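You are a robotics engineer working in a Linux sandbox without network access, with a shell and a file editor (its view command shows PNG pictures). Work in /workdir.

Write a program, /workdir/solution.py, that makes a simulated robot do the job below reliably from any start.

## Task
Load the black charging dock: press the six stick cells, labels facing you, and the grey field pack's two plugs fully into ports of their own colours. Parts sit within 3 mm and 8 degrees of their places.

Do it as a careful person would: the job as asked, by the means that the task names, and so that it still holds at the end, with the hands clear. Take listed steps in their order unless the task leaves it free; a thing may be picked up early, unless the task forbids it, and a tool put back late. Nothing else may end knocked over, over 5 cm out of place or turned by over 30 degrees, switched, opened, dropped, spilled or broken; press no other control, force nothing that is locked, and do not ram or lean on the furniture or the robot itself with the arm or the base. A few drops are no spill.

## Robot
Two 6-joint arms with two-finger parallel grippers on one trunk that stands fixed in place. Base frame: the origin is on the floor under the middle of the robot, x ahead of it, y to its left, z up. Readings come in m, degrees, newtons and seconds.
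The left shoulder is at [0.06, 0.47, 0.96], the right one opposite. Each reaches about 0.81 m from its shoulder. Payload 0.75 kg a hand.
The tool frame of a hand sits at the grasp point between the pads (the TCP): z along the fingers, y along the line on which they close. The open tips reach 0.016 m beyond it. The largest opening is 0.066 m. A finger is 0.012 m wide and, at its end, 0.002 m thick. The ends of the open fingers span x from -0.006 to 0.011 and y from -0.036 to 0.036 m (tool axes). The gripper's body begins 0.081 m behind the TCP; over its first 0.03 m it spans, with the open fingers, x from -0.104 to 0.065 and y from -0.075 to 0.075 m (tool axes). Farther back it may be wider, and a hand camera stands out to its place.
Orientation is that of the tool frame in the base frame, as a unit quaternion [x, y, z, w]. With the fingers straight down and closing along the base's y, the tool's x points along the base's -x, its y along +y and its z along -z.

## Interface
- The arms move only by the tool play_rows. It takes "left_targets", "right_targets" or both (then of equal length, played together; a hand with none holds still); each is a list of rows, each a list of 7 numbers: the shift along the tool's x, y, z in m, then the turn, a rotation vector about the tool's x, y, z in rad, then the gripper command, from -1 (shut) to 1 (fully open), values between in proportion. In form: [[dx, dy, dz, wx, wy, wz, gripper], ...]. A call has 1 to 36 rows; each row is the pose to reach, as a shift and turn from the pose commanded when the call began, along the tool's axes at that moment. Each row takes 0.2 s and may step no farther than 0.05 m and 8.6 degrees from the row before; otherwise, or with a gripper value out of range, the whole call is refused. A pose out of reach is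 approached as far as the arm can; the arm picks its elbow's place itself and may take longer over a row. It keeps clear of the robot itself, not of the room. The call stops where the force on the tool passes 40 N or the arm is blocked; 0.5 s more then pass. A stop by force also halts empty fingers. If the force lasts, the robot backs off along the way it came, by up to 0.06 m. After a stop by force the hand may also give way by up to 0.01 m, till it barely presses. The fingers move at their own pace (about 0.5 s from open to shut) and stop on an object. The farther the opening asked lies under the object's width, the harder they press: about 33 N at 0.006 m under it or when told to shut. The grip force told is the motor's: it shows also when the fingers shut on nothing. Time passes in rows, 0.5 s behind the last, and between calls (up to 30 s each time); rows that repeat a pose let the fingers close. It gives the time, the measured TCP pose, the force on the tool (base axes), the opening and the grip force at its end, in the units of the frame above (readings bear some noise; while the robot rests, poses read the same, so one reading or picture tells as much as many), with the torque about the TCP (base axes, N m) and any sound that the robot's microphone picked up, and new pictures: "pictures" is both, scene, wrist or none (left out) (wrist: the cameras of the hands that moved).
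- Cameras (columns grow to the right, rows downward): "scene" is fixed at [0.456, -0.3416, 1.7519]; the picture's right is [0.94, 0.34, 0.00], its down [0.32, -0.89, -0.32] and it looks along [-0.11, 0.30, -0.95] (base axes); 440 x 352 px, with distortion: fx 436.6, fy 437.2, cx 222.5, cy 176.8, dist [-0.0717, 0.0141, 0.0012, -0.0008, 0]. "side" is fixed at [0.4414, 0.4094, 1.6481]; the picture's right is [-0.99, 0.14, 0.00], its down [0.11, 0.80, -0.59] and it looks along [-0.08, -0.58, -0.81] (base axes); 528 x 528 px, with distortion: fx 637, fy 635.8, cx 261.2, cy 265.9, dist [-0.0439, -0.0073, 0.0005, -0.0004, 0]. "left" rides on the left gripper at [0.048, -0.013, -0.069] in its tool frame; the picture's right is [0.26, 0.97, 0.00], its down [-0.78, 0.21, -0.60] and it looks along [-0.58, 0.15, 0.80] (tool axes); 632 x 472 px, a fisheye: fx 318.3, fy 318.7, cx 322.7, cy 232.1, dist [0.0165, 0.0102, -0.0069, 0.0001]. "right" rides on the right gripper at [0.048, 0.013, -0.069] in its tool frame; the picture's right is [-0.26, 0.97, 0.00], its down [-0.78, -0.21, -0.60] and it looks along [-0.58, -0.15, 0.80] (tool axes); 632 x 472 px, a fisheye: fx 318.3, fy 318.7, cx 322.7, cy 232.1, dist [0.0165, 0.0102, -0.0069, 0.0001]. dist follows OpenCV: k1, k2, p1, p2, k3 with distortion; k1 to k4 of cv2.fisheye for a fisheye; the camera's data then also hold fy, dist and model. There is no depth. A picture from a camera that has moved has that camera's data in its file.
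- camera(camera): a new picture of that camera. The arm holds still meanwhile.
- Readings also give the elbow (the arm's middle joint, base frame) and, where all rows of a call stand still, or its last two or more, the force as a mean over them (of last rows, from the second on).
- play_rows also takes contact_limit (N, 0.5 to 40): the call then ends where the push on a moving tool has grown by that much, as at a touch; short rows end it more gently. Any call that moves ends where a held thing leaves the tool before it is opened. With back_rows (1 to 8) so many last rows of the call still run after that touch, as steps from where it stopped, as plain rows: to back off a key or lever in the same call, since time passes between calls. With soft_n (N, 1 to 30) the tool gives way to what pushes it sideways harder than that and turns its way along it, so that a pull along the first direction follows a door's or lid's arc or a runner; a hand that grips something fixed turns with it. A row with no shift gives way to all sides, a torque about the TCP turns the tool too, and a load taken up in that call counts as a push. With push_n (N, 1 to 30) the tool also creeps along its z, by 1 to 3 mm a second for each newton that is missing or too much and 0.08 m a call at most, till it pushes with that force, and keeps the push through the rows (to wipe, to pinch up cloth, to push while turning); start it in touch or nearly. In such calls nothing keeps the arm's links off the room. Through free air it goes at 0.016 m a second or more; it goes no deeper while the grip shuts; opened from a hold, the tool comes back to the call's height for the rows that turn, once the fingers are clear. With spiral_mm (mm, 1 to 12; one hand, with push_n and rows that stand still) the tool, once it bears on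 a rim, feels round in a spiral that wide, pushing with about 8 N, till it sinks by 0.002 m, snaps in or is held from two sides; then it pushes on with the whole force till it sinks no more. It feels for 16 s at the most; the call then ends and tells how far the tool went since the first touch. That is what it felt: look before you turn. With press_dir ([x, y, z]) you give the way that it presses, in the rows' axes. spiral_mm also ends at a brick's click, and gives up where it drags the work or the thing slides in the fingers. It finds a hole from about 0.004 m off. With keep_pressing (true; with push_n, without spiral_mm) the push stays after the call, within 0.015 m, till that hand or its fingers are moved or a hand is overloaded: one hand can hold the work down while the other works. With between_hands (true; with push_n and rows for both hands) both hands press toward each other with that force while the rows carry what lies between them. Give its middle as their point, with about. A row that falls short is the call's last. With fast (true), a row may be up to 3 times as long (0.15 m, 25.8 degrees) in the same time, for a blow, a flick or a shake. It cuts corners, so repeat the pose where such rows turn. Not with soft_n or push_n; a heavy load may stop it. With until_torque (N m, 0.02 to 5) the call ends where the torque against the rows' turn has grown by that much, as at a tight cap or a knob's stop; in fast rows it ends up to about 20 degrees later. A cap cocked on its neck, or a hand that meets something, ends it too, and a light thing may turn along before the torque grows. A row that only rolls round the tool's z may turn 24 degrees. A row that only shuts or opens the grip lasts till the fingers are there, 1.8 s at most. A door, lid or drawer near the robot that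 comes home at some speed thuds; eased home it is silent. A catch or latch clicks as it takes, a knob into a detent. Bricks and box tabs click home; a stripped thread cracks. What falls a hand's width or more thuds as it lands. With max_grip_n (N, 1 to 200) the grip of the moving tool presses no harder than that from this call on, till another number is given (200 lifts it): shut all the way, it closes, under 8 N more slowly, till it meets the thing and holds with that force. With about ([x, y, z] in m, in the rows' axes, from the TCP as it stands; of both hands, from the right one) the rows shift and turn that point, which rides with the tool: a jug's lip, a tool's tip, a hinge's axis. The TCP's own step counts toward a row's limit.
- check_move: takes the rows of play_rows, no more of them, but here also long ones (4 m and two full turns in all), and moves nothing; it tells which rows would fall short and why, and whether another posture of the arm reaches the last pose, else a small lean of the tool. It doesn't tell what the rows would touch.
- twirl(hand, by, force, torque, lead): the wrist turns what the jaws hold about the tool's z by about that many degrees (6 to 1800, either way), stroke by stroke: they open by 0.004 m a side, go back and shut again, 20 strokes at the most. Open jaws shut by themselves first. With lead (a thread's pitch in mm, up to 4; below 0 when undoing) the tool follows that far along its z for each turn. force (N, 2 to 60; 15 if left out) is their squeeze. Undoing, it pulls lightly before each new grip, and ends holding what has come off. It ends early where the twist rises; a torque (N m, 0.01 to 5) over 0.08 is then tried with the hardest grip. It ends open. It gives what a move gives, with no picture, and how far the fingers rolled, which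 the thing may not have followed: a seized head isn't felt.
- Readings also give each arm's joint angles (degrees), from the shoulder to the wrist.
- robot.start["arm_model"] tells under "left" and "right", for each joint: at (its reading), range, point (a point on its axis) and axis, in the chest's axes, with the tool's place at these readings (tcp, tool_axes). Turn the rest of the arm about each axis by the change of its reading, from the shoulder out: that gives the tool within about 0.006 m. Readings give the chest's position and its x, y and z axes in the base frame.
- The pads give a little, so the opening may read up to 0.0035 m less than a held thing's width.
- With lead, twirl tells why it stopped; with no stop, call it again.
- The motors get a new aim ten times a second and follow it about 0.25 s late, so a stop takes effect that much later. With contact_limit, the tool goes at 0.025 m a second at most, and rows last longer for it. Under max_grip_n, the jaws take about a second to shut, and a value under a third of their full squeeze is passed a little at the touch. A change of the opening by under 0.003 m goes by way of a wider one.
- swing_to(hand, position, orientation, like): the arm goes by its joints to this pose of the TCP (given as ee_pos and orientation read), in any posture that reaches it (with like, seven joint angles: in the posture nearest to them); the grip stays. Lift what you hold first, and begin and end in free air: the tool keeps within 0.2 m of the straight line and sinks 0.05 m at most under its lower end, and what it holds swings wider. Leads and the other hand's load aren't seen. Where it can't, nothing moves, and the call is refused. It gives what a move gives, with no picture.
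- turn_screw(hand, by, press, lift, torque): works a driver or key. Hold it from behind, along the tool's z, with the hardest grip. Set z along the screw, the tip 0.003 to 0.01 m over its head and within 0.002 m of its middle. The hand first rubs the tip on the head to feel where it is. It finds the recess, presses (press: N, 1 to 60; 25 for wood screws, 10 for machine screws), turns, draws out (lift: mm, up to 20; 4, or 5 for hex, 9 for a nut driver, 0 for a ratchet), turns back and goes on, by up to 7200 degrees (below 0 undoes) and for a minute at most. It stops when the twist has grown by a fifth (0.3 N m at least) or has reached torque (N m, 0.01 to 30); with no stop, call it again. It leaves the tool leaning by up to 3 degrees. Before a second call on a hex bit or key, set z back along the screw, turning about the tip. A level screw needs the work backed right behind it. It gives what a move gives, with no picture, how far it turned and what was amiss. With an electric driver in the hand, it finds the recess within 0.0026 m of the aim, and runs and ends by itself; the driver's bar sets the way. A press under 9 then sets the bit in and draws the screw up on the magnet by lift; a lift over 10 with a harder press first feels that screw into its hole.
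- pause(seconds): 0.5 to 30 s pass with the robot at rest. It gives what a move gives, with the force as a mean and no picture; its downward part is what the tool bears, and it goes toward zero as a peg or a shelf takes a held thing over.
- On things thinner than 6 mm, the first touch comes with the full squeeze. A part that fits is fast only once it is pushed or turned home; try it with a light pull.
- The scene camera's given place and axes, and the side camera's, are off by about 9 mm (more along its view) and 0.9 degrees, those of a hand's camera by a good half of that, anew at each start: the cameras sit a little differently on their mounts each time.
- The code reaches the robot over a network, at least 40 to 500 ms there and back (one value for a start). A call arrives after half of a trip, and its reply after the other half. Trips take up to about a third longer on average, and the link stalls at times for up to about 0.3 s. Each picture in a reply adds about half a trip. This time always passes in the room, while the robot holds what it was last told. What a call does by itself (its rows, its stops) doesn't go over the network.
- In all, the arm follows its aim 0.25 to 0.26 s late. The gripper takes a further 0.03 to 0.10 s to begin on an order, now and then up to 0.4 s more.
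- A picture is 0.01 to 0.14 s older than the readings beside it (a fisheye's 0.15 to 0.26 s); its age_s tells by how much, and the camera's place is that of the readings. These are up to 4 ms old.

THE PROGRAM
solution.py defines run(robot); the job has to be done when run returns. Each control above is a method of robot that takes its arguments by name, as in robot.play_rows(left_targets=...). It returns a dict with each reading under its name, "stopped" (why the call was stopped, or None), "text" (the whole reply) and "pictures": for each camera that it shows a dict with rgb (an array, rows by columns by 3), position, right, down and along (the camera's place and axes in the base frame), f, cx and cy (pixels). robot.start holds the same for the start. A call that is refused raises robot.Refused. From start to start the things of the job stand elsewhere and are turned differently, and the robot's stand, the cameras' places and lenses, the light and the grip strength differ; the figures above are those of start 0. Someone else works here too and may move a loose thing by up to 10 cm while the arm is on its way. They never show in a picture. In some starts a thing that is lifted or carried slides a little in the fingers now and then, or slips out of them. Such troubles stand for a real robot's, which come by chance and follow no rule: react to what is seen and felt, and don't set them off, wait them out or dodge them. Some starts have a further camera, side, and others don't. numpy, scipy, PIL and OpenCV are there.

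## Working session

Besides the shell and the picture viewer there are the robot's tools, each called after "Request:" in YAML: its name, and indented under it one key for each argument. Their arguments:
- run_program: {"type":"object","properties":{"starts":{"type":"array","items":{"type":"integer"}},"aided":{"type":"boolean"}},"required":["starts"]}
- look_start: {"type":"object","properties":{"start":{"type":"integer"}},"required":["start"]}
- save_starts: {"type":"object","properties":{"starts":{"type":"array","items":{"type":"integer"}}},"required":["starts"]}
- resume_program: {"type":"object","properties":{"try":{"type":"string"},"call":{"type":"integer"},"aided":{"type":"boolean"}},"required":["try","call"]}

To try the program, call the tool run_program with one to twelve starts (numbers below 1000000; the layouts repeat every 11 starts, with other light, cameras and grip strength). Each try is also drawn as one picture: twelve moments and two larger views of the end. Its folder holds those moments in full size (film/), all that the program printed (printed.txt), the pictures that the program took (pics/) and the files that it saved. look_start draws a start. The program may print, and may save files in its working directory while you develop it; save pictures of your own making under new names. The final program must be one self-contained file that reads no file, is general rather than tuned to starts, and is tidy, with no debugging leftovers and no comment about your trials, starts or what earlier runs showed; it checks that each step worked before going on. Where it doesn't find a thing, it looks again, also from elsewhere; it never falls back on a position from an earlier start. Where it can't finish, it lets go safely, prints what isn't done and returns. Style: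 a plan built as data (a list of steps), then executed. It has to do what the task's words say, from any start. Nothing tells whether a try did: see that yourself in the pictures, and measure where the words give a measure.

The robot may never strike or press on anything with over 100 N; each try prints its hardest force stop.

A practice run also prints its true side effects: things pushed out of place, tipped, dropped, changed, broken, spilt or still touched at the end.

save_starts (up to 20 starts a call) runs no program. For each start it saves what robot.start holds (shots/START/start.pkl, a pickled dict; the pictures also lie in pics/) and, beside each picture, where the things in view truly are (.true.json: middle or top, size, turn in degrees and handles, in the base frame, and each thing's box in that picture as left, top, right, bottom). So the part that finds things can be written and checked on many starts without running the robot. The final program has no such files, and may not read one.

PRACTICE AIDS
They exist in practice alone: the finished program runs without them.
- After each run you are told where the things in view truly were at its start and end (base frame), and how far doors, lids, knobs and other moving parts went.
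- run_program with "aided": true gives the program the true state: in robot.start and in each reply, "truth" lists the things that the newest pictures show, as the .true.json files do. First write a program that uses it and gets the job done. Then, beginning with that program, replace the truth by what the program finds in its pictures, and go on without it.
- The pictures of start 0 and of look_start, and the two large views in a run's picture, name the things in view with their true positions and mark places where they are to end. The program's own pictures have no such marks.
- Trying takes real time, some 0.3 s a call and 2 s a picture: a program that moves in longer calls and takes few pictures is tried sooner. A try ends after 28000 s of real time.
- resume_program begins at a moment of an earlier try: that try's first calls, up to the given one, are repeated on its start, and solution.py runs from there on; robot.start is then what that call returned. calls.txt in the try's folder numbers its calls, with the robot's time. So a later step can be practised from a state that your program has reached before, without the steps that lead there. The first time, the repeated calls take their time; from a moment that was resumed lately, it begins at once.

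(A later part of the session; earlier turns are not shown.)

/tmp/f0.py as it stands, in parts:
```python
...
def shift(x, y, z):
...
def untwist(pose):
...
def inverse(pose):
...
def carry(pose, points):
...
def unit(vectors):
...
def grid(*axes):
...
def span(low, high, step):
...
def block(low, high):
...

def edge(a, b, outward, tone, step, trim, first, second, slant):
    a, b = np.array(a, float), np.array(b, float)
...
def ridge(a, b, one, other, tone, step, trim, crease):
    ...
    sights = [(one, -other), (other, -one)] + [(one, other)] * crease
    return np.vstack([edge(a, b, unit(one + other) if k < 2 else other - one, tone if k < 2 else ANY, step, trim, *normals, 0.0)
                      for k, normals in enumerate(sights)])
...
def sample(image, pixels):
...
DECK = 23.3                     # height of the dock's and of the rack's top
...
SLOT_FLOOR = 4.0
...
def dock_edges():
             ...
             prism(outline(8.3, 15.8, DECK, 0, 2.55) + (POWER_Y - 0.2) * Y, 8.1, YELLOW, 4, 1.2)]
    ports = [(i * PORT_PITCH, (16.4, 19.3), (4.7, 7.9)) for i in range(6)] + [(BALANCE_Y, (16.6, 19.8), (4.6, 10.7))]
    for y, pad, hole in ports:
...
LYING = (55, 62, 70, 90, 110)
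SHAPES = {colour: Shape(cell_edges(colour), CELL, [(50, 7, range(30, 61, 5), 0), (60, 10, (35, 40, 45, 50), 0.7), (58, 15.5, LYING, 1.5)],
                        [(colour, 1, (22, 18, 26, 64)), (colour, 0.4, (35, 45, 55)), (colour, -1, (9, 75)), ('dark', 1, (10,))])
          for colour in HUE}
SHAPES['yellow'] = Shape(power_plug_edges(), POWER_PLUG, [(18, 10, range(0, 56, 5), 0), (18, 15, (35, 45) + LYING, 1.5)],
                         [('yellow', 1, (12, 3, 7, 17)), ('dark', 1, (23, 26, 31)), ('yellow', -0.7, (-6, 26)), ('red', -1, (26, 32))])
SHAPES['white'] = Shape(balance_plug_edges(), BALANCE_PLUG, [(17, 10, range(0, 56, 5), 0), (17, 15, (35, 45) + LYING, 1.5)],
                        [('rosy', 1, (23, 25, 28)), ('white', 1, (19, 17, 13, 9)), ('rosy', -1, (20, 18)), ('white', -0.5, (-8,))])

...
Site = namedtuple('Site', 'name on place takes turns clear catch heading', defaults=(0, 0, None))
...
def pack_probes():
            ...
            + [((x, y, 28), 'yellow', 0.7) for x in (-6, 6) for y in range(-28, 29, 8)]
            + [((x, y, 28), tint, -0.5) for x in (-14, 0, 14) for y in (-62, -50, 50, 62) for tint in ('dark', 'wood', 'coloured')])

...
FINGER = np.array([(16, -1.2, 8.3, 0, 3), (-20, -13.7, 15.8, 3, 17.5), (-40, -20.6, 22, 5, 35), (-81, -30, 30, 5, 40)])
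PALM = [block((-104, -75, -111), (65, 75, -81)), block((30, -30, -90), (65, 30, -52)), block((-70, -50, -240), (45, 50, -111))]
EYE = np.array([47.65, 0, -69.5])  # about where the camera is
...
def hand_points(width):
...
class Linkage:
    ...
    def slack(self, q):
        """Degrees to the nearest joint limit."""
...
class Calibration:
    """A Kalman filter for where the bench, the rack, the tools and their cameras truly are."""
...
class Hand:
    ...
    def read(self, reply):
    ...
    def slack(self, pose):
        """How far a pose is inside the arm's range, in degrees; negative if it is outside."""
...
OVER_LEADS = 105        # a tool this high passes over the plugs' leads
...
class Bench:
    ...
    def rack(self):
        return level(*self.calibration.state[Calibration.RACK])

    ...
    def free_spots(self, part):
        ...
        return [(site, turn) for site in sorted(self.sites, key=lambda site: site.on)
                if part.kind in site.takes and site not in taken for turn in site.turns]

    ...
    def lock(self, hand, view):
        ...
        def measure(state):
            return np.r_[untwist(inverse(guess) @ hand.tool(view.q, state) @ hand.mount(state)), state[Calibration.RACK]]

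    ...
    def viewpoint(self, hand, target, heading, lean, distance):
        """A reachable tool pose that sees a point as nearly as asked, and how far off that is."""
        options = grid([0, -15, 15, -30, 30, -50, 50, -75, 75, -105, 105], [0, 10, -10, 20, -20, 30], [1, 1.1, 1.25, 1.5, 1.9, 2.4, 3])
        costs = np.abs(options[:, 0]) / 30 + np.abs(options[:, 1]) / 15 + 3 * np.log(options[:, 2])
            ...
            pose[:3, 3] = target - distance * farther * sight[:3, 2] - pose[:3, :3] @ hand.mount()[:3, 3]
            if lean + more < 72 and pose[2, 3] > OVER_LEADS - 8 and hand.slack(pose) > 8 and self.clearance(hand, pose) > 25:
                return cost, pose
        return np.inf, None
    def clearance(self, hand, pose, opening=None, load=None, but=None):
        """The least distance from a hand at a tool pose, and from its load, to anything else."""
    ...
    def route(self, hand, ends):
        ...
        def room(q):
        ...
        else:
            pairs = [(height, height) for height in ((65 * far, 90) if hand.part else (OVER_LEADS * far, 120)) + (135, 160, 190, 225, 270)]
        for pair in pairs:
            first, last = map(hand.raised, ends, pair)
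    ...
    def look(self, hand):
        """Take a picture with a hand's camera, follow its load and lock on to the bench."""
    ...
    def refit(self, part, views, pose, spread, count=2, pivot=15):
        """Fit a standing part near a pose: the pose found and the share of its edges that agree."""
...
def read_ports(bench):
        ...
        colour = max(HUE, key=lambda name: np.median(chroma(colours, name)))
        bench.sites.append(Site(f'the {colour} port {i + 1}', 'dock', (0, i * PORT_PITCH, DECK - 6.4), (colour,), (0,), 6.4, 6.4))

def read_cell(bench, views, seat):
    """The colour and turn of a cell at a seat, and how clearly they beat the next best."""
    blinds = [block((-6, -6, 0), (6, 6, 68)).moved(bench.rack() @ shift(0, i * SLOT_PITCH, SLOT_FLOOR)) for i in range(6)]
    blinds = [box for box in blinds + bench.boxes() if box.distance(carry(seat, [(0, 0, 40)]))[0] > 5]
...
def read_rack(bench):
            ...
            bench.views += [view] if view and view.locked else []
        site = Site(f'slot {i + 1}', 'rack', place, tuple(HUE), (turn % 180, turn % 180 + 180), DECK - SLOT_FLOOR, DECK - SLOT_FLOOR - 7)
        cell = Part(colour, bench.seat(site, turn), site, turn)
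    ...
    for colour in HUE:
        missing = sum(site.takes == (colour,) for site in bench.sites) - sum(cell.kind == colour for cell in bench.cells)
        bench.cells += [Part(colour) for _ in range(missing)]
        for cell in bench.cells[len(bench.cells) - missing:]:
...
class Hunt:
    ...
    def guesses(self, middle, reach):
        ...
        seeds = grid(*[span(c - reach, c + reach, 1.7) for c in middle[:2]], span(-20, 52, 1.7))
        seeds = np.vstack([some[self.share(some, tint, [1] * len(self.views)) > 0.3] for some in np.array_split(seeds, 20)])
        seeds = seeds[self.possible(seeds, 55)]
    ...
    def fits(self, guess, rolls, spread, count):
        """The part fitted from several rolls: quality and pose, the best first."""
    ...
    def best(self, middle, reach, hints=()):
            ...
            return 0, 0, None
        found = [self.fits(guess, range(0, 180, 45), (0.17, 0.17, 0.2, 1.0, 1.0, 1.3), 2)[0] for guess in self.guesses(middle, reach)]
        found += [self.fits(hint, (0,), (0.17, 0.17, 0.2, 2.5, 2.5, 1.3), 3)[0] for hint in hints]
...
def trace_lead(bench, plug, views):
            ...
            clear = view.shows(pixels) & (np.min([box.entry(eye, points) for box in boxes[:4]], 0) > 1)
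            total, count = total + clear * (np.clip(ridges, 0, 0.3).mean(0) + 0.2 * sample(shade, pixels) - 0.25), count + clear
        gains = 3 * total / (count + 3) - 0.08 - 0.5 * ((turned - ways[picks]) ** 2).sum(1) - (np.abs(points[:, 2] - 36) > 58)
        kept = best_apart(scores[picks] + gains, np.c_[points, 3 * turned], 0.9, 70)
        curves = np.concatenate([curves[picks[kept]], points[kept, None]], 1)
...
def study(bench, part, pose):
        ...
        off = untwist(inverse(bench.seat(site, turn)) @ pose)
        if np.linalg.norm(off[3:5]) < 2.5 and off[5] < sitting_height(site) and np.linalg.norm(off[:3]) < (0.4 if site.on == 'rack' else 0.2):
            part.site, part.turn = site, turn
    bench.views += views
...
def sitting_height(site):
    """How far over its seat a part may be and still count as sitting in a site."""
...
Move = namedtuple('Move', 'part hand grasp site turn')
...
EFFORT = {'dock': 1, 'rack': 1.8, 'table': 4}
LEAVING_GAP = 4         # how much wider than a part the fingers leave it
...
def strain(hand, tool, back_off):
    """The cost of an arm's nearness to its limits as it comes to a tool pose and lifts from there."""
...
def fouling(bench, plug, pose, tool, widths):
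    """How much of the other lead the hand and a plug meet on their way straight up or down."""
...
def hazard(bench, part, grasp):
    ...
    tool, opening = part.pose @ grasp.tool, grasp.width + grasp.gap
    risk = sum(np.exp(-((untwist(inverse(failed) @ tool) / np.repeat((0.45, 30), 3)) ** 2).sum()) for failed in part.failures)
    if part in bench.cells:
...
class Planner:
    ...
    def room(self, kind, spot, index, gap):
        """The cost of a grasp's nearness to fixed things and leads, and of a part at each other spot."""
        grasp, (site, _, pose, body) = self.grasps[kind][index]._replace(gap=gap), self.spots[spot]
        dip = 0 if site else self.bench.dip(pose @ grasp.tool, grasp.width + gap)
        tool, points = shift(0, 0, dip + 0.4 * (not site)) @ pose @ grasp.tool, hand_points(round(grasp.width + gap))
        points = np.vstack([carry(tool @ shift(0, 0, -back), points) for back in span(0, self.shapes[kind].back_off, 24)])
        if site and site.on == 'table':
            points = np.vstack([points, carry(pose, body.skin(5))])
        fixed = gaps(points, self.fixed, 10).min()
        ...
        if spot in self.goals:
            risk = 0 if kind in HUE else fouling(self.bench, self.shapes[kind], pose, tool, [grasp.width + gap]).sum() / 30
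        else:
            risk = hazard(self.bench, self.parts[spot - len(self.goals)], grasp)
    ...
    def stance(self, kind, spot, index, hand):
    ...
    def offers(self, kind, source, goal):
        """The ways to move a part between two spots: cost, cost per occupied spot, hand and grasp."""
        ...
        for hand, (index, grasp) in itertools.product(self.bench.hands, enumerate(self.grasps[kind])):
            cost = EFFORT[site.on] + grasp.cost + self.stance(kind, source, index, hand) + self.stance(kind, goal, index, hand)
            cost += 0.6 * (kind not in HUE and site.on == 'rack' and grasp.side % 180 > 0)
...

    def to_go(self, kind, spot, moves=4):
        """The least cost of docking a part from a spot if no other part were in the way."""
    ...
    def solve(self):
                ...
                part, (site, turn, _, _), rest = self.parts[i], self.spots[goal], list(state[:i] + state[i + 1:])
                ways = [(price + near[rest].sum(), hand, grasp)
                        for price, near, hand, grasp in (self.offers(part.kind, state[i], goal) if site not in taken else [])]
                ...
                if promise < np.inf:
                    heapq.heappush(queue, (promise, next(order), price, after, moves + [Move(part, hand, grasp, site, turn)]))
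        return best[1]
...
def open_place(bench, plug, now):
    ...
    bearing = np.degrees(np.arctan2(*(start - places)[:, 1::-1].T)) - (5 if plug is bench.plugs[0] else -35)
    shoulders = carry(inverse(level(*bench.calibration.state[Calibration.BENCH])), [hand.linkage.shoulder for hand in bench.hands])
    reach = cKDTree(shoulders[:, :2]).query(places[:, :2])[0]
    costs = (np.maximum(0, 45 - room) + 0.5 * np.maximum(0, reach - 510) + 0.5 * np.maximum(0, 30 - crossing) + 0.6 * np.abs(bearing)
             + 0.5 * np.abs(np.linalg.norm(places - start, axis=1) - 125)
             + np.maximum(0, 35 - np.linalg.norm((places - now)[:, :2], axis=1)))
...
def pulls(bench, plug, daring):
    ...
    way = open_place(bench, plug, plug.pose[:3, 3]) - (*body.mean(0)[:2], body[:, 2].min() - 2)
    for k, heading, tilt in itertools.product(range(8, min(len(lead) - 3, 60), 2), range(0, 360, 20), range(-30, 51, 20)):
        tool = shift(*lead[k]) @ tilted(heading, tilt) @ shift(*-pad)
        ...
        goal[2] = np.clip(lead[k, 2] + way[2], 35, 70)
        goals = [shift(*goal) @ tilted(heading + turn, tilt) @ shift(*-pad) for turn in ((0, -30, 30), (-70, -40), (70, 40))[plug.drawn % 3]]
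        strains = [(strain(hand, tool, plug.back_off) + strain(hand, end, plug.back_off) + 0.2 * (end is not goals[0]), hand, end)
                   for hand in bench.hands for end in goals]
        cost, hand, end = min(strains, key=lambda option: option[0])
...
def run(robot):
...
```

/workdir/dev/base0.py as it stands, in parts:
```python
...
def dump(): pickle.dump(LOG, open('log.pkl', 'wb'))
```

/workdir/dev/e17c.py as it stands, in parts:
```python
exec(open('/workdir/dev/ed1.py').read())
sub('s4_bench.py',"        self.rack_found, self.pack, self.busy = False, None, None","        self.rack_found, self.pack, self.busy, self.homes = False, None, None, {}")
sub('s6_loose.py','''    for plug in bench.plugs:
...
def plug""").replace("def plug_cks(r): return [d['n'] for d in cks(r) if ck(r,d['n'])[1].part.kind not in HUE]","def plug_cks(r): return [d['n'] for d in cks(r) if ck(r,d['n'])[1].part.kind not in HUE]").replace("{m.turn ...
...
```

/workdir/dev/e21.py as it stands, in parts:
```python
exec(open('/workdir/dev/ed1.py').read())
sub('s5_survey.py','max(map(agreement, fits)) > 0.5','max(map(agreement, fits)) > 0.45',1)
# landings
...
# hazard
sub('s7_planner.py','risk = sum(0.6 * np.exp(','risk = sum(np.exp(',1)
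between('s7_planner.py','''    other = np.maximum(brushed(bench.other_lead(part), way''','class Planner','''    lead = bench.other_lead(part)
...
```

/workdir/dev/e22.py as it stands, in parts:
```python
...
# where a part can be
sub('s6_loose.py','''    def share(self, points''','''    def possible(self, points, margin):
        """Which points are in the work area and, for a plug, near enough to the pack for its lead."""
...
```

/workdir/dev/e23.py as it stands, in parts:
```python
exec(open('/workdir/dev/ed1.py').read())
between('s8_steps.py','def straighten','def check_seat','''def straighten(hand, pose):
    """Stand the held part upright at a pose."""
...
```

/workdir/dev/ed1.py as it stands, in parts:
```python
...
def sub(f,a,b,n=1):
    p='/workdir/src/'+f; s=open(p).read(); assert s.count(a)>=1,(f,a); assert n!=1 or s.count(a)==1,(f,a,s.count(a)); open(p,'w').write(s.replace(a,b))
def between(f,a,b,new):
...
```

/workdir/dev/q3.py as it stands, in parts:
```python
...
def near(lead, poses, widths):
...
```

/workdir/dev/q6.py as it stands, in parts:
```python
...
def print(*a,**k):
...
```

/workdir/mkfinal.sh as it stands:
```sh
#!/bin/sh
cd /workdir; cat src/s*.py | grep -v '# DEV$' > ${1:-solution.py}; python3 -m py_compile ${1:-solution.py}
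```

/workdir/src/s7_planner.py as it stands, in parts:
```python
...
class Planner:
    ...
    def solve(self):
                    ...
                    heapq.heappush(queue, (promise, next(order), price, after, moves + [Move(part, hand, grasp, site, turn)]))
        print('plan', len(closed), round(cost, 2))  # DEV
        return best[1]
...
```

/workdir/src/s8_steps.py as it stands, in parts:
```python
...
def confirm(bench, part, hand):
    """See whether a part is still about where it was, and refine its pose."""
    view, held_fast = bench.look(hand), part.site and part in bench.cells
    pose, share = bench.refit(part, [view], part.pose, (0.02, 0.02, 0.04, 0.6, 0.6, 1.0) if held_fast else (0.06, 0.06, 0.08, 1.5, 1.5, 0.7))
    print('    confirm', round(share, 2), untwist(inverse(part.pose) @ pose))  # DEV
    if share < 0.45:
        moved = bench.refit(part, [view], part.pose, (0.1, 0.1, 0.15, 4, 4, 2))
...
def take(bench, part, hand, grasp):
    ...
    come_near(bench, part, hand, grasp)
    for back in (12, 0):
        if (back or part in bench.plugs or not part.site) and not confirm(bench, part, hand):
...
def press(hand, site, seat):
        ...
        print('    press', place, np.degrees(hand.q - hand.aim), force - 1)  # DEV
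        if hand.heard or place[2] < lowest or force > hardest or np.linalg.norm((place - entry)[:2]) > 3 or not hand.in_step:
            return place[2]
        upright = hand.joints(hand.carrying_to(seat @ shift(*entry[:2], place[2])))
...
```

```bash
cd /workdir && cat > dev/e24.py <<'EOF'
exec(open('/workdir/dev/ed1.py').read())
def w(f,a,b): sub(f,a,b,1)
def brk(f,line_start,before,indent):
    """break the one line that holds line_start in front of the text before"""
    p='/workdir/src/'+f; L=open(p).read().split('\n'); k=[i for i,l in enumerate(L) if line_start in l and len(l)>120]; assert len(k)==1,(f,line_start,k)
    l=L[k[0]]; j=l.rindex(before); L[k[0]]=l[:j].rstrip()+'\n'+' '*indent+l[j:]; open(p,'w').write('\n'.join(L))
# ---- pure breaks
brk('s1_vision.py','return np.vstack([edge(a, b, unit(one','step, trim',27)
brk('s2_shapes.py',"SHAPES = {colour",'[(50, 7',24)
brk('s2_shapes.py',"[(colour, 1, (22","('dark'",25)
brk('s2_shapes.py',"SHAPES['yellow']",'[(18, 10',25)
brk('s2_shapes.py',"[('yellow', 1, (12","('yellow', -0.7",26)
brk('s2_shapes.py',"SHAPES['white']",'[(17, 10',24)
brk('s2_shapes.py',"[('rosy', 1, (23","('rosy', -1",25)
brk('s2_shapes.py',"tint, -0.5) for x",'for tint in',15)
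brk('s2_shapes.py',"PALM = [",'block((-70',8)
brk('s4_bench.py',"return np.r_[untwist(inverse(guess) @ hand.tool(view.q, state)",'state[Calibration.RACK]',25)
brk('s4_bench.py',"options = grid(",'[1, 1.1',23)
brk('s5_survey.py',"bench.sites.append(Site(f'the {colour} port",'(colour,), (0,)',32)
brk('s5_survey.py',"blinds = [block((-6",'for i in',14)
brk('s5_survey.py',"site = Site(f'slot",'DECK - SLOT_FLOOR, DECK',20)
brk('s6_loose.py',"seeds = np.vstack([some[",'for some in',27)
brk('s6_loose.py',"found = [self.fits(guess, range(0, 180, 45)",'for guess in',17)
brk('s7_planner.py',"risk = sum(np.exp(",'for failed in',15)
brk('s7_planner.py',"points = np.vstack([carry(tool @ shift(0, 0, -back)",'for back in',28)
brk('s7_planner.py',"heapq.heappush(queue",'(promise, next',35)
brk('s7_planner.py',"shoulders = carry(",'[hand.linkage.shoulder',22)
brk('s7_planner.py',"for k, heading, tilt in",'range(0, 360, 20)',46)
brk('s7_planner.py',"goals = [shift(*goal)",'for turn in',17)
import ast,subprocess
def tree():
    subprocess.run(['/workdir/mkfinal.sh','/tmp/f1.py']); return ast.dump(ast.parse(open('/tmp/f1.py').read()))
assert tree()==ast.dump(ast.parse(open('/tmp/f0.py').read())); print('same AST after breaks')
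# ---- small rewrites
w('s4_bench.py',"""            if lean + more < 72 and pose[2, 3] > OVER_LEADS - 8 and hand.slack(pose) > 8 and self.clearance(hand, pose) > 25:
""","""            high = lean + more < 72 and pose[2, 3] > OVER_LEADS - 8
            if high and hand.slack(pose) > 8 and self.clearance(hand, pose) > 25:
""")
w('s4_bench.py',"""            pairs = [(height, height) for height in ((65 * far, 90) if hand.part else (OVER_LEADS * far, 120)) + (135, 160, 190, 225, 270)]
""","""            lowest = (65 * far, 90) if hand.part else (OVER_LEADS * far, 120)
            pairs = [(height, height) for height in lowest + (135, 160, 190, 225, 270)]
""")
w('s5_survey.py',"""        missing = sum(site.takes == (colour,) for site in bench.sites) - sum(cell.kind == colour for cell in bench.cells)
""","""        ports = sum(site.takes == (colour,) for site in bench.sites)
        missing = ports - sum(cell.kind == colour for cell in bench.cells)
""")
w('s6_loose.py',"""            total, count = total + clear * (np.clip(ridges, 0, 0.3).mean(0) + 0.2 * sample(shade, pixels) - 0.25), count + clear
        gains = 3 * total / (count + 3) - 0.08 - 0.5 * ((turned - ways[picks]) ** 2).sum(1) - (np.abs(points[:, 2] - 36) > 58)
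""","""            likeness = np.clip(ridges, 0, 0.3).mean(0) + 0.2 * sample(shade, pixels) - 0.25
            total, count = total + clear * likeness, count + clear
        bends, astray = ((turned - ways[picks]) ** 2).sum(1), np.abs(points[:, 2] - 36) > 58
        gains = 3 * total / (count + 3) - 0.08 - 0.5 * bends - astray
""")
w('s6_loose.py',"""        if np.linalg.norm(off[3:5]) < 2.5 and off[5] < sitting_height(site) and np.linalg.norm(off[:3]) < (0.4 if site.on == 'rack' else 0.2):
""","""        upright = np.linalg.norm(off[:3]) < (0.4 if site.on == 'rack' else 0.2)
        if upright and np.linalg.norm(off[3:5]) < 2.5 and off[5] < sitting_height(site):
""")
w('s7_planner.py',"""            risk = 0 if kind in HUE else fouling(self.bench, self.shapes[kind], pose, tool, [grasp.width + gap]).sum() / 30
""","""            risk = 0 if kind in HUE else fouling(self.bench, part, pose, tool, [opening]).sum() / 30
""")
w('s7_planner.py',"""        dip = 0 if site else self.bench.dip(pose @ grasp.tool, grasp.width + gap)
        tool, points = shift(0, 0, dip + 0.4 * (not site)) @ pose @ grasp.tool, hand_points(round(grasp.width + gap))
        points = np.vstack([carry(tool @ shift(0, 0, -back), points)
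                            for back in span(0, self.shapes[kind].back_off, 24)])
""","""        part, opening = self.shapes[kind], grasp.width + gap
        dip = 0 if site else self.bench.dip(pose @ grasp.tool, opening)
        tool, points = shift(0, 0, dip + 0.4 * (not site)) @ pose @ grasp.tool, hand_points(round(opening))
        points = np.vstack([carry(tool @ shift(0, 0, -back), points) for back in span(0, part.back_off, 24)])
""")
between('s7_planner.py',"            cost = EFFORT[site.on] + grasp.cost","    def to_go","""            cost = EFFORT[site.on] + grasp.cost + sum(self.stance(kind, spot, index, hand) for spot in (source, goal))
            cost += 0.6 * (kind not in HUE and site.on == 'rack' and grasp.side % 180 > 0)
            if cost == np.inf or grasp.pad[2] >= 12 and not lying:
                continue
            tool = inverse(pose) @ self.tool(kind, source, index, hand)
            for gap in (10,) if kind in HUE or source in self.goals else (10, 6 if lying else 24):
                taking, near_source = self.room(kind, source, index, gap)
                leaving, near_goal = self.room(kind, goal, index, LEAVING_GAP) if taking < np.inf else (np.inf, None)
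                if leaving < np.inf:
                    found.append((cost + taking + leaving + 0.3 * (gap != 10), near_source + near_goal, hand,
                                  grasp._replace(gap=gap, tool=tool)))
        return found

""")
between('s7_planner.py',"                ways = [(price + near[rest].sum()","        print('plan'","""                offers = [] if site in taken else self.offers(part.kind, state[i], goal)
                ways = [(price + near[rest].sum(), hand, grasp) for price, near, hand, grasp in offers]
                price, hand, grasp = min(ways, key=lambda way: way[0], default=(np.inf, None, None))
                if hand is None:
                    continue
                after = (*state[:i], goal, *state[i + 1:])
                price += cost + 0.05 * bool(moves and moves[-1].hand is not hand)
                promise = price + 1.3 * sum(self.to_go(self.parts[k].kind, after[k]) for k in movable)
                if promise < np.inf:
                    move = Move(part, hand, grasp, site, turn)
                    heapq.heappush(queue, (promise, next(order), price, after, moves + [move]))
""")
w('s7_planner.py',"""    costs = (np.maximum(0, 45 - room) + 0.5 * np.maximum(0, reach - 510) + 0.5 * np.maximum(0, 30 - crossing) + 0.6 * np.abs(bearing)
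             + 0.5 * np.abs(""","""    costs = (np.maximum(0, 45 - room) + 0.5 * np.maximum(0, reach - 510) + 0.5 * np.maximum(0, 30 - crossing)
             + 0.6 * np.abs(bearing) + 0.5 * np.abs(""")
w('s7_planner.py',"""        strains = [(strain(hand, tool, plug.back_off) + strain(hand, end, plug.back_off) + 0.2 * (end is not goals[0]), hand, end)
                   for hand""","""        strains = [(strain(hand, tool, plug.back_off) + strain(hand, end, plug.back_off) + 0.2 * (end is not goals[0]),
                    hand, end) for hand""")
w('s8_steps.py',"""    view, held_fast = bench.look(hand), part.site and part in bench.cells
    pose, share = bench.refit(part, [view], part.pose, (0.02, 0.02, 0.04, 0.6, 0.6, 1.0) if held_fast else (0.06, 0.06, 0.08, 1.5, 1.5, 0.7))
""","""    view, held_fast = bench.look(hand), part.site and part in bench.cells
    spread = (0.02, 0.02, 0.04, 0.6, 0.6, 1.0) if held_fast else (0.06, 0.06, 0.08, 1.5, 1.5, 0.7)
    pose, share = bench.refit(part, [view], part.pose, spread)
""")
w('s8_steps.py',"""        if hand.heard or place[2] < lowest or force > hardest or np.linalg.norm((place - entry)[:2]) > 3 or not hand.in_step:
""","""        astray = np.linalg.norm((place - entry)[:2]) > 3 or not hand.in_step
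        if hand.heard or place[2] < lowest or force > hardest or astray:
""")
EOF
python3 dev/e24.py && ./mkfinal.sh /tmp/f2.py && awk 'length>120 {print NR": "$0}' /tmp/f2.py; wc /tmp/f2.py; grep -n "DEV\|print(" /tmp/f2.py; cat > /tmp/unused.py <<'EOF'
import ast,collections,builtins
src=open('/tmp/f2.py').read(); t=ast.parse(src)
loads=collections.Counter(n.id for n in ast.walk(t) if isinstance(n,ast.Name) and isinstance(n.ctx,ast.Load)); attrs=collections.Counter(n.attr for n in ast.walk(t) if isinstance(n,ast.Attribute) and isinstance(n.ctx,ast.Load))
glob=set(dir(builtins))
for n in t.body:
    names=[n.name] if isinstance(n,(ast.FunctionDef,ast.ClassDef)) else [x.id for tt in getattr(n,'targets',[]) for x in ast.walk(tt) if isinstance(x,ast.Name) and isinstance(x.ctx,ast.Store)] if isinstance(n,ast.Assign) else [a.asname or a.name for a in n.names] if isinstance(n,(ast.Import,ast.ImportFrom)) else []
    glob|=set(names)
    for k in names:
        if not loads[k] and k!='run': print('unused global',k)
    if isinstance(n,ast.ClassDef):
        for m in n.body:
            if isinstance(m,ast.FunctionDef) and not attrs[m.name] and not m.name.startswith('__'): print('unused method',m.name)
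for n in ast.walk(t):
    if isinstance(n,ast.Attribute) and isinstance(n.ctx,ast.Store) and not attrs[n.attr]: print('unused attr',n.attr,n.lineno)
fs=[n for n in t.body if isinstance(n,ast.FunctionDef)]+[m for n in t.body if isinstance(n,ast.ClassDef) for m in n.body if isinstance(m,ast.FunctionDef)]
for f in fs:
    st={x.id for x in ast.walk(f) if isinstance(x,ast.Name) and isinstance(x.ctx,ast.Store)}|{a.arg for x in ast.walk(f) if isinstance(x,ast.arguments) for a in x.args+([x.kwarg] if x.kwarg else [])+([x.vararg] if x.vararg else [])}|{x.name for x in ast.walk(f) if isinstance(x,(ast.FunctionDef,ast.ExceptHandler)) and x is not f}
    ld={x.id for x in ast.walk(f) if isinstance(x,ast.Name) and isinstance(x.ctx,ast.Load)}
    if st-ld-{'_','self'}: print(f.name,'unused',st-ld-{'_','self'})
    if ld-st-glob: print(f.name,'UNDEFINED',ld-st-glob)
EOF
python3 /tmp/unused.py; python3 dev/q6.py 019_start69 019_start70
```

```text
same AST after breaks
  2178  13911 108885 /tmp/f2.py
463:def footprint(box):
469:    found = [prism(footprint(DOCK), DECK, -LIGHT, 9, 7, ('top', 'bottom')),
479:    return np.vstack([prism(footprint(RACK), DECK, WOOD, 9, 4, ('top', 'bottom')),
1481:    print(f'The {part.name} was not found.')
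2041:                print(f'Setback: {setback}.')
2062:        print(f'Setback: {setback}.')
2123:            print(f'Setback: {setback}.')
2166:            print(f'Could not {name}: {trouble}.')
2178:    print('Not docked: ' + ', '.join(open_parts) + '.' if open_parts else 'All cells and plugs are docked.')
019_start69 334 [('y', [-97, 241, 0], 0), ('w', [-95, 274, -1], 1)] 2 ['y r s0 t30 d10 g10>wide spare ,0 hz0.00']
019_start69 413 [('y', [-136, 182, 20], 19), ('w', [-97, 274, 0], 4)] 1 ['y r s0 t55 d10 g10>yellow port,0 hz0.00']
019_start69 480 [('w', [-76, 227, 7], 31)] 4 ['w l s90 t45 d10 g10>narrow spar,180 hz0.37']
019_start69 536 [('w', [-136, 216, 17], 2)] 1 ['w r s180 t55 d10 g10>white port,180 hz0.00']
019_start70 377 [('y', [-97, 240, 0], 5), ('w', [-97, 273, -1], 1)] 4 ['y l s0 t50 d10 g10>yellow port,0 hz0.00']
019_start70 435 [('w', [-92, 255, 1], 64)] 16 ['w l s0 t55 d10 g10>white port,0 hz0.76']
019_start70 467 [('w', [-92, 262, 4], 89)] 6 ['w l s180 t90 d12 g10>table,0 hz0.48']
019_start70 503 [('w', [-171, 273, 3], 91)] 8 ['w l s180 t62 d15 g10>white port,180 hz0.37']
```

```bash
cd /workdir && ./mkfinal.sh && rm -rf old/src_023 && cp -r src old/src_023 && cp solution.py old/final_023.py && grep -n "#" solution.py | grep -v -- '-----' | cut -c1-150 && grep -n "open(\|truth\|pickle\|/workdir" solution.py; python3 -c "import solution; print([n for n,_ in solution.PLAN])"
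```

```text
137:# An edge sample holds its point, tangent, outward direction, tone (the weights of red, green,
138:# blue and their maximum that are higher inside; all zero for any change of colour), two
139:# normals that must both face the camera, and the least cosine for the first of them.
316:# A target ties edges to a view; place(x) is the pose of their frame in the camera's for the state x.
448:DECK = 23.3                     # height of the dock's and of the rack's top
519:# A shape has its edges, its box, the grasps that suit it as (height of the pinch, its depth along
520:# the fingers, tilts, cost), and probes along its axis as (tint, weight, heights), the first a sure one.
537:# A site on the dock, the rack or the table takes parts of the named kinds at the listed turns.
538:# A part's nose is over its rim at the height clear above the seat, and can only pass the height
539:# catch if it is in the hole.  On the table a part lies flat, with its nose toward heading.
575:# The hand, in the tool's frame.  A finger is given by sections: z, least and greatest x, and
576:# the distances of its inner and outer side from the grip's face.
580:EYE = np.array([47.65, 0, -69.5])  # about where the camera is
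698:    # Reading minus command of a joint at rest is SAG, less DRAG times the way it last moved.
701:    STIFFNESS = np.array([175e3, 135e3, 300e3, 40e3, 120e3, 5e3])       # N mm for a radian
874:OVER_LEADS = 105        # a tool this high passes over the plugs' leads
884:        self.back_off = 30 if kind in HUE else 70       # a hand comes and goes along its fingers from so far
901:    # Beside and behind the work area other things stand, so the hands keep high there.
1124:BENCH_REGION = (500, -50, 870), (250, 400)      # middle and half size of where the dock is sought
1125:# A sight is a point to look at, the heading and lean of the look, and its distance.
1276:SEARCH_SIGHTS = [(0, 20, 280), (-70, 40, 250), (60, 40, 250), (-20, 50, 280)]     # heading, lean, distance
1277:LEADS = {'yellow': (1.7, -LIGHT, 'dark'), 'white': (0.95, HUE['red'], 'rosy')}     # radius, tone, tint
1279:TETHER = 340            # no plug can be farther from the middle of its pack
1390:        if self.part.kind == 'white':       # it looks much the same end for end
1494:        if plug.pose is not None and lean_of(plug.pose) < 20 and plug.pose[2, 3] < 5:      # here its lead lets it stand
1502:# tool is the tool's pose in the part's frame, pad the point of the tool that meets the part's axis,
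1503:# and gap how much wider than the part the fingers come.
1506:Pull = namedtuple('Pull', 'part hand grasp goal')       # a plug is drawn by its lead until the tool is at goal
1508:LEAVING_GAP = 4         # how much wider than a part the fingers leave it
1509:LEAD_REACH = 165        # how far from the pack a lead can be led out and stay slack
1560:    other[np.abs(carry(inverse(tool), lead)[:, 1]) > opening / 2 + 6] /= 4      # there it is only pushed aside
1744:LANDINGS = (-0.6, -1.6, 0.2, -2.3, 1.0, -1.1, 1.9, -3.1, 2.8, -0.2, 3.6)        # mm ahead of a hole, in the order tried
1889:    supple = np.diag([1, 0, 1, 1, 1, 1]) @ strains          # the shoulder sticks too much for fine moves
1976:        part.lose(seat)         # its lead tilts it, so it is studied anew
['find the dock', 'calibrate the hands', 'read the ports', 'read the rack', 'dock the cells', 'dock the plugs', 'make sure of the cells', 'clear the hands']
```

Request:
run_program:
  starts: [100,101,102,103,104,105]
  aided: false

```text
start 100: the program ran to its end; ended at 4180 s after 1391 calls; force stops 0; side effects: none; picture: runs/023_start100/film.png
truly, at the start (base frame, m): stick cell middle [0.385, 0.056, 0.906], turned 90.0 degrees; stick cell middle [0.385, 0.12, 0.906], turned -90.0 degrees; stick cell middle [0.385, 0.024, 0.906], turned -90.0 degrees; stick cell middle [0.385, -0.04, 0.906], turned -90.0 degrees; stick cell middle [0.385, 0.088, 0.906], turned 0.0 degrees; stick cell middle [0.385, -0.008, 0.906], turned 0.0 degrees; field pack plug middle [0.423, 0.214, 0.882], turned 56.0 degrees; balance plug middle [0.453, 0.204, 0.879], turned -34.0 degrees; spinner middle [0.46, -0.245, 0.998], turned -90.0 degrees; field pack lead middle [0.411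, 0.203, 0.897]; cracked airscrew middle [0.46, -0.245, 0.971], turned -65.0 degrees; balance lead middle [0.411, 0.226, 0.907]; field pack middle [0.504, 0.227, 0.882], turned 167.0 degrees; new airscrew middle [0.45, -0.38, 0.89], turned 0.0 degrees; nut driver middle [0.605, 0.07, 0.877], turned 180.0 degrees; brass wool ball middle [0.62, -0.24, 0.888], turned -90.0 degrees
truly, at the end (base frame, m): stick cell middle [0.521, -0.002, 0.92], turned -91.0 degrees; stick cell middle [0.521, 0.07, 0.92], turned -90.0 degrees; stick cell middle [0.521, -0.026, 0.92], turned -89.0 degrees; stick cell middle [0.521, 0.022, 0.92], turned -90.0 degrees; stick cell middle [0.521, 0.094, 0.92], turned -90.0 degrees; stick cell middle [0.521, 0.046, 0.92], turned -91.0 degrees; field pack plug middle [0.352, 0.221, 0.883], turned 91.0 degrees; balance plug middle [0.364, 0.258, 0.872], turned 85.0 degrees; spinner middle [0.46, -0.245, 0.998], turned -90.0 degrees; cracked airscrew middle [0.46, -0.245, 0.971], turned -65.0 degrees; new airscrew middle [0.45, -0.38, 0.89], turned 0.0 degrees; scrap tray middle [0.455, -0.477, 0.88], turned -90.0 degrees; field pack lead middle [0.373, 0.213, 0.908]; balance lead middle [0.365, 0.235, 0.878]; field pack middle [0.509, 0.227, 0.882], turned 168.0 degrees; white battery minus lead middle [0.609, 0.433, 0.872]
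truly, parts that move: pitch stick turns from 0 (shut) to 27 (open) degrees: -0 at the start, -0 to -0 on the way, -0 at the end
Setback: the fingers missed the blue cell.
Setback: the fingers missed the red cell.
Setback: the fingers missed the blue cell.
Setback: the hand did not get to the yellow plug.
Setback: the fingers missed the yellow plug.
Setback: the hand did not get to the yellow plug.
Setback: the hand did not get to the yellow plug.
Setback: the hand did not get to the yellow plug.
Setback: the hand did not get to the yellow plug.
Setback: the hand did not get to the yellow plug.
Setback: the hand did not get to the yellow plug.
Setback: the hand did not get to the yellow plug.
Setback: the hand did not get to the yellow plug.
Setback: the hand did not get to the yellow plug.
Not docked: yellow plug, white plug.

start 101: the program ran to its end; ended at 1524 s after 529 calls; force stops 0; side effects: none; picture: runs/023_start101/film.png
truly, at the start (base frame, m): stick cell middle [0.335, 0.006, 0.906], turned 90.0 degrees; stick cell middle [0.335, 0.07, 0.906], turned -90.0 degrees; stick cell middle [0.335, -0.026, 0.906], turned -90.0 degrees; stick cell middle [0.335, -0.09, 0.906], turned -90.0 degrees; stick cell middle [0.335, 0.038, 0.906], turned 0.0 degrees; stick cell middle [0.335, -0.058, 0.906], turned 0.0 degrees; field pack plug middle [0.216, 0.1, 0.862], turned 79.0 degrees; balance plug middle [0.377, 0.163, 0.879], turned -135.0 degrees; spinner middle [0.41, -0.295, 0.998], turned -90.0 degrees; cracked airscrew middle [0.41, -0.295, 0.971], turned -65.0 degrees; field pack lead middle [0.32, 0.135, 0.889]; balance lead middle [0.36, 0.172, 0.889]; field pack middle [0.466, 0.217, 0.882], turned -150.0 degrees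; new airscrew middle [0.4, -0.43, 0.89], turned 0.0 degrees; brass wool ball middle [0.57, -0.29, 0.888], turned -90.0 degrees; speed controller board middle [0.59, -0.11, 0.882], turned -90.0 degrees
truly, at the end (base frame, m): stick cell middle [0.471, -0.052, 0.92], turned -89.0 degrees; stick cell middle [0.471, -0.004, 0.92], turned -89.0 degrees; stick cell middle [0.472, -0.077, 0.92], turned -89.0 degrees; stick cell middle [0.472, -0.028, 0.92], turned -89.0 degrees; stick cell middle [0.471, 0.044, 0.92], turned -90.0 degrees; stick cell middle [0.471, 0.019, 0.92], turned -89.0 degrees; field pack plug middle [0.471, 0.074, 0.908], turned -89.0 degrees; balance plug middle [0.471, 0.104, 0.897], turned 90.0 degrees; spinner middle [0.41, -0.295, 0.998], turned -90.0 degrees; cracked airscrew middle [0.41, -0.295, 0.971], turned -65.0 degrees; new airscrew middle [0.4, -0.43, 0.89], turned 0.0 degrees; scrap tray middle [0.405, -0.527, 0.88], turned -90.0 degrees; field pack middle [0.471, 0.211, 0.882], turned -144.0 degrees; flight battery middle [0.558, 0.479, 0.883], turned -91.0 degrees; white battery minus lead middle [0.559, 0.383, 0.872]; balance lead middle [0.441, 0.14, 0.916]
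truly, parts that move: pitch stick turns from 0 (shut) to 27 (open) degrees: -0 at the start, -0 to -0 on the way, -0 at the end
Setback: the fingers missed the red cell.
Setback: the fingers missed the red cell.
All cells and plugs are docked.

start 102: the program ran to its end; ended at 1867 s after 633 calls; force stops 0; side effects: none; picture: runs/023_start102/film.png
truly, at the start (base frame, m): stick cell middle [0.435, -0.144, 0.906], turned 90.0 degrees; stick cell middle [0.435, -0.08, 0.906], turned -90.0 degrees; stick cell middle [0.435, -0.176, 0.906], turned -90.0 degrees; stick cell middle [0.435, -0.24, 0.906], turned -90.0 degrees; stick cell middle [0.435, -0.112, 0.906], turned 0.0 degrees; stick cell middle [0.435, -0.208, 0.906], turned 0.0 degrees; field pack plug middle [0.474, 0.014, 0.882], turned -12.0 degrees; balance plug middle [0.476, 0.048, 0.879], turned -175.0 degrees; spinner middle [0.51, -0.445, 0.998], turned -90.0 degrees; cracked airscrew middle [0.51, -0.445, 0.971], turned -65.0 degrees; balance lead middle [0.458, 0.078, 0.891]; field pack lead middle [0.486, 0.032, 0.897]; field pack middle [0.565, 0.08, 0.882], turned -177.0 degrees; new airscrew middle [0.5, -0.58, 0.89], turned 0.0 degrees; brass wool ball middle [0.67, -0.44, 0.888], turned -90.0 degrees; speed controller board middle [0.69, -0.26, 0.882], turned -90.0 degrees
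truly, at the end (base frame, m): stick cell middle [0.572, -0.106, 0.92], turned -89.0 degrees; stick cell middle [0.572, -0.13, 0.92], turned -89.0 degrees; stick cell middle [0.571, -0.226, 0.92], turned -91.0 degrees; stick cell middle [0.572, -0.202, 0.92], turned -89.0 degrees; stick cell middle [0.572, -0.178, 0.92], turned -89.0 degrees; stick cell middle [0.572, -0.155, 0.92], turned -89.0 degrees; field pack plug middle [0.571, -0.076, 0.908], turned -88.0 degrees; balance plug middle [0.571, -0.046, 0.898], turned 90.0 degrees; spinner middle [0.51, -0.445, 0.998], turned -90.0 degrees; cracked airscrew middle [0.51, -0.445, 0.971], turned -65.0 degrees; new airscrew middle [0.5, -0.58, 0.89], turned 0.0 degrees; scrap tray middle [0.505, -0.677, 0.88], turned -90.0 degrees
truly, parts that move: rear left motor turns from 0 (shut) to 360 (open) degrees: -0 at the start, -0 to -0 on the way, -0 at the end; pitch stick turns from 0 (shut) to 27 (open) degrees: -0 at the start, -0 to -0 on the way, -0 at the end; roll gimbal turns from 0 (shut) to 25 (open) degrees: 0 at the start, 0 to 0 on the way, 0 at the end; drone battery socket turns from 0 (shut) to 25 (open) degrees: -0 at the start, -0 to -0 on the way, -0 at the end; tape measure hook slides from 0 (shut) to 50 (open) mm: -0 at the start, -0 to -0 on the way, -0 at the end
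All cells and plugs are docked.

start 103: the program ran to its end; ended at 1332 s after 552 calls; force stops 0; side effects: none; picture: runs/023_start103/film.png
truly, at the start (base frame, m): stick cell middle [0.385, -0.044, 0.906], turned 90.0 degrees; stick cell middle [0.385, 0.02, 0.906], turned -90.0 degrees; stick cell middle [0.385, -0.076, 0.906], turned -90.0 degrees; stick cell middle [0.385, -0.14, 0.906], turned -90.0 degrees; stick cell middle [0.385, -0.012, 0.906], turned 0.0 degrees; stick cell middle [0.385, -0.108, 0.906], turned 0.0 degrees; field pack plug middle [0.425, 0.114, 0.883], turned -75.0 degrees; balance plug middle [0.423, 0.147, 0.879], turned -143.0 degrees; spinner middle [0.46, -0.345, 0.998], turned -90.0 degrees; balance lead middle [0.404, 0.169, 0.89]; cracked airscrew middle [0.46, -0.345, 0.971], turned -65.0 degrees; field pack lead middle [0.436, 0.116, 0.893]; field pack middle [0.515, 0.18, 0.882], turned -164.0 degrees; new airscrew middle [0.45, -0.48, 0.89], turned 0.0 degrees; speed controller board middle [0.64, -0.16, 0.882], turned -90.0 degrees; brass wool ball middle [0.62, -0.34, 0.888], turned -90.0 degrees
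truly, at the end (base frame, m): stick cell middle [0.521, -0.102, 0.92], turned -91.0 degrees; stick cell middle [0.522, -0.03, 0.92], turned -89.0 degrees; stick cell middle [0.521, -0.126, 0.92], turned -91.0 degrees; stick cell middle [0.521, -0.078, 0.92], turned -89.0 degrees; stick cell middle [0.521, -0.006, 0.92], turned -89.0 degrees; stick cell middle [0.521, -0.054, 0.92], turned -89.0 degrees; field pack plug middle [0.521, 0.024, 0.908], turned -90.0 degrees; balance plug middle [0.521, 0.054, 0.897], turned -90.0 degrees; spinner middle [0.46, -0.345, 0.998], turned -90.0 degrees; cracked airscrew middle [0.46, -0.345, 0.971], turned -65.0 degrees; new airscrew middle [0.45, -0.48, 0.89], turned 0.0 degrees; scrap tray middle [0.455, -0.577, 0.88], turned -90.0 degrees; flight battery middle [0.608, 0.429, 0.883], turned -91.0 degrees; tape measure hook middle [0.567, 0.584, 0.881], slid to -0.0 (shut 0.0, open 0.05); tape measure middle [0.555, 0.604, 0.881], turned -114.0 degrees; white battery minus lead middle [0.609, 0.333, 0.872]
truly, parts that move: pitch stick turns from 0 (shut) to 27 (open) degrees: -0 at the start, -0 to -0 on the way, -0 at the end; roll gimbal turns from 0 (shut) to 25 (open) degrees: 0 at the start, 0 to 0 on the way, 0 at the end; tape measure hook slides from 0 (shut) to 50 (open) mm: -0 at the start, -0 to -0 on the way, -0 at the end
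Setback: the white plug is not where it was.
All cells and plugs are docked.

start 104: the program ran to its end; ended at 1442 s after 515 calls; force stops 0; side effects: none; picture: runs/023_start104/film.png
truly, at the start (base frame, m): stick cell middle [0.335, -0.144, 0.906], turned 90.0 degrees; stick cell middle [0.335, -0.08, 0.906], turned -90.0 degrees; stick cell middle [0.335, -0.176, 0.906], turned -90.0 degrees; stick cell middle [0.335, -0.24, 0.906], turned -90.0 degrees; stick cell middle [0.335, -0.112, 0.906], turned 0.0 degrees; stick cell middle [0.335, -0.208, 0.906], turned 0.0 degrees; field pack plug middle [0.241, -0.051, 0.865], turned 141.0 degrees; balance plug middle [0.364, 0.06, 0.879], turned 96.0 degrees; spinner middle [0.41, -0.445, 0.998], turned -90.0 degrees; cracked airscrew middle [0.41, -0.445, 0.971], turned -65.0 degrees; tape measure middle [0.505, 0.504, 0.881], turned -114.0 degrees; plywood strip middle [0.453, 0.566, 0.877], turned -117.0 degrees; masking tape roll middle [0.556, 0.572, 0.884], turned -90.0 degrees; rear left propeller nut middle [0.299, 0.67, 0.908], turned -90.0 degrees; drone antenna middle [0.404, 0.74, 0.94], turned -135.0 degrees; rear left propeller middle [0.31, 0.675, 0.901], turned -90.0 degrees
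truly, at the end (base frame, m): stick cell middle [0.471, -0.203, 0.92], turned -88.0 degrees; stick cell middle [0.471, -0.226, 0.92], turned -90.0 degrees; stick cell middle [0.471, -0.153, 0.921], turned -90.0 degrees; stick cell middle [0.472, -0.106, 0.92], turned -89.0 degrees; stick cell middle [0.472, -0.178, 0.92], turned -89.0 degrees; stick cell middle [0.471, -0.13, 0.92], turned -90.0 degrees; field pack plug middle [0.471, -0.077, 0.908], turned -91.0 degrees; balance plug middle [0.471, -0.046, 0.897], turned 91.0 degrees; spinner middle [0.41, -0.445, 0.998], turned -90.0 degrees; cracked airscrew middle [0.41, -0.445, 0.971], turned -65.0 degrees; new airscrew middle [0.4, -0.58, 0.89], turned 0.0 degrees; plywood strip middle [0.453, 0.566, 0.877], turned -117.0 degrees; tape measure middle [0.505, 0.504, 0.881], turned -114.0 degrees; tape measure hook middle [0.517, 0.484, 0.881], slid to -0.0 (shut 0.0, open 0.05); scrap tray middle [0.405, -0.677, 0.88], turned -90.0 degrees; brass wool ball middle [0.57, -0.44, 0.888], turned -90.0 degrees
truly, parts that move: rear left motor turns from 0 (shut) to 360 (open) degrees: -0 at the start, -0 to -0 on the way, -0 at the end; pitch stick turns from 0 (shut) to 27 (open) degrees: -0 at the start, -0 to -0 on the way, -0 at the end; roll gimbal turns from 0 (shut) to 25 (open) degrees: 0 at the start, 0 to 0 on the way, 0 at the end; tape measure hook slides from 0 (shut) to 50 (open) mm: -0 at the start, -0 to -0 on the way, -0 at the end
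All cells and plugs are docked.

start 105: the program ran to its end; ended at 1574 s after 580 calls; force stops 0; side effects: none; picture: runs/023_start105/film.png
truly, at the start (base frame, m): stick cell middle [0.335, 0.106, 0.906], turned 90.0 degrees; stick cell middle [0.335, 0.17, 0.906], turned -90.0 degrees; stick cell middle [0.335, 0.074, 0.906], turned -90.0 degrees; stick cell middle [0.335, 0.01, 0.906], turned -90.0 degrees; stick cell middle [0.335, 0.138, 0.906], turned 0.0 degrees; stick cell middle [0.335, 0.042, 0.906], turned 0.0 degrees; field pack plug middle [0.373, 0.264, 0.882], turned 130.0 degrees; balance plug middle [0.306, 0.181, 0.879], turned -31.0 degrees; spinner middle [0.41, -0.195, 0.998], turned -90.0 degrees; cracked airscrew middle [0.41, -0.195, 0.971], turned -65.0 degrees; field pack lead middle [0.375, 0.262, 0.894]; balance lead middle [0.335, 0.259, 0.894]; field pack middle [0.465, 0.308, 0.882], turned 169.0 degrees; white battery plug middle [0.557, 0.409, 0.872], turned 179.0 degrees; white battery minus lead middle [0.559, 0.483, 0.872]; white battery plus lead middle [0.566, 0.483, 0.872]
truly, at the end (base frame, m): stick cell middle [0.471, 0.047, 0.92], turned -90.0 degrees; stick cell middle [0.471, 0.12, 0.92], turned -90.0 degrees; stick cell middle [0.472, 0.024, 0.92], turned -90.0 degrees; stick cell middle [0.471, 0.072, 0.92], turned -91.0 degrees; stick cell middle [0.471, 0.144, 0.92], turned -91.0 degrees; stick cell middle [0.471, 0.096, 0.92], turned -89.0 degrees; field pack plug middle [0.471, 0.174, 0.908], turned -89.0 degrees; balance plug middle [0.471, 0.204, 0.897], turned 90.0 degrees; new airscrew middle [0.4, -0.33, 0.89], turned 0.0 degrees; spinner middle [0.41, -0.195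, 0.998], turned -90.0 degrees; scrap tray middle [0.405, -0.427, 0.88], turned -90.0 degrees; cracked airscrew middle [0.41, -0.195, 0.971], turned -65.0 degrees; balance lead middle [0.415, 0.206, 0.893]; field pack middle [0.483, 0.277, 0.882], turned -159.0 degrees; field pack lead middle [0.462, 0.205, 0.914]; white battery plug middle [0.557, 0.409, 0.872], turned 179.0 degrees
truly, parts that move: pitch stick turns from 0 (shut) to 27 (open) degrees: -0 at the start, -0 to -0 on the way, -0 at the end
Setback: the fingers missed the red cell.
Setback: the yellow plug lies badly in the hand.
All cells and plugs are docked.
```

```bash
cd /workdir; ls runs/023_start100 runs/023_start100/pics | head -30; ls runs/023_start100/pics | wc -l; cat runs/023_start100/printed.txt | head -5; sed -n 30,75p runs/023_start101/calls.txt | tr '\n' ';'
```

```text
runs/023_start100:
calls.txt
film
film.png
pics
printed.txt
solution.py

runs/023_start100/pics:
000_left.json
000_left.png
000_right.json
000_right.png
000_scene.json
000_scene.png
000_side.json
000_side.png
014_scene.json
014_scene.png
018_right.json
018_right.png
021_right.json
021_right.png
024_right.json
024_right.png
027_right.json
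027_right.png
035_left.json
035_left.png
039_left.json
580
Setback: the fingers missed the blue cell.
Setback: the fingers missed the red cell.
Setback: the fingers missed the blue cell.
Setback: the hand did not get to the yellow plug.
Setback: the fingers missed the yellow plug.
30 111.4 s play_rows;31 112.8 s play_rows;32 113.1 s camera;33 121.4 s play_rows;34 124.4 s play_rows;35 124.7 s camera;36 162.5 s play_rows;37 171.0 s play_rows;38 173.4 s play_rows;39 173.7 s camera;40 175.8 s play_rows;41 177.2 s play_rows;42 178.2 s play_rows;43 179.2 s play_rows;44 180.5 s play_rows;45 182.9 s play_rows;46 184.8 s play_rows;47 187.6 s play_rows;48 187.9 s camera;49 195.6 s play_rows;50 195.9 s camera;51 201.1 s play_rows;52 201.4 s camera;53 203.0 s play_rows;54 204.0 s play_rows;55 205.1 s play_rows;56 206.1 s play_rows;57 207.9 s play_rows;58 209.1 s play_rows;59 210.3 s play_rows;60 211.4 s play_rows;61 212.4 s play_rows;62 213.4 s play_rows;63 214.4 s play_rows;64 215.6 s play_rows;65 216.7 s play_rows;66 217.7 s play_rows;67 219.5 s play_rows;68 221.9 s play_rows;69 222.2 s camera;70 231.1 s play_rows;71 233.9 s play_rows;72 242.1 s play_rows;73 244.3 s play_rows;74 244.7 s camera;75 246.8 s play_rows;
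```

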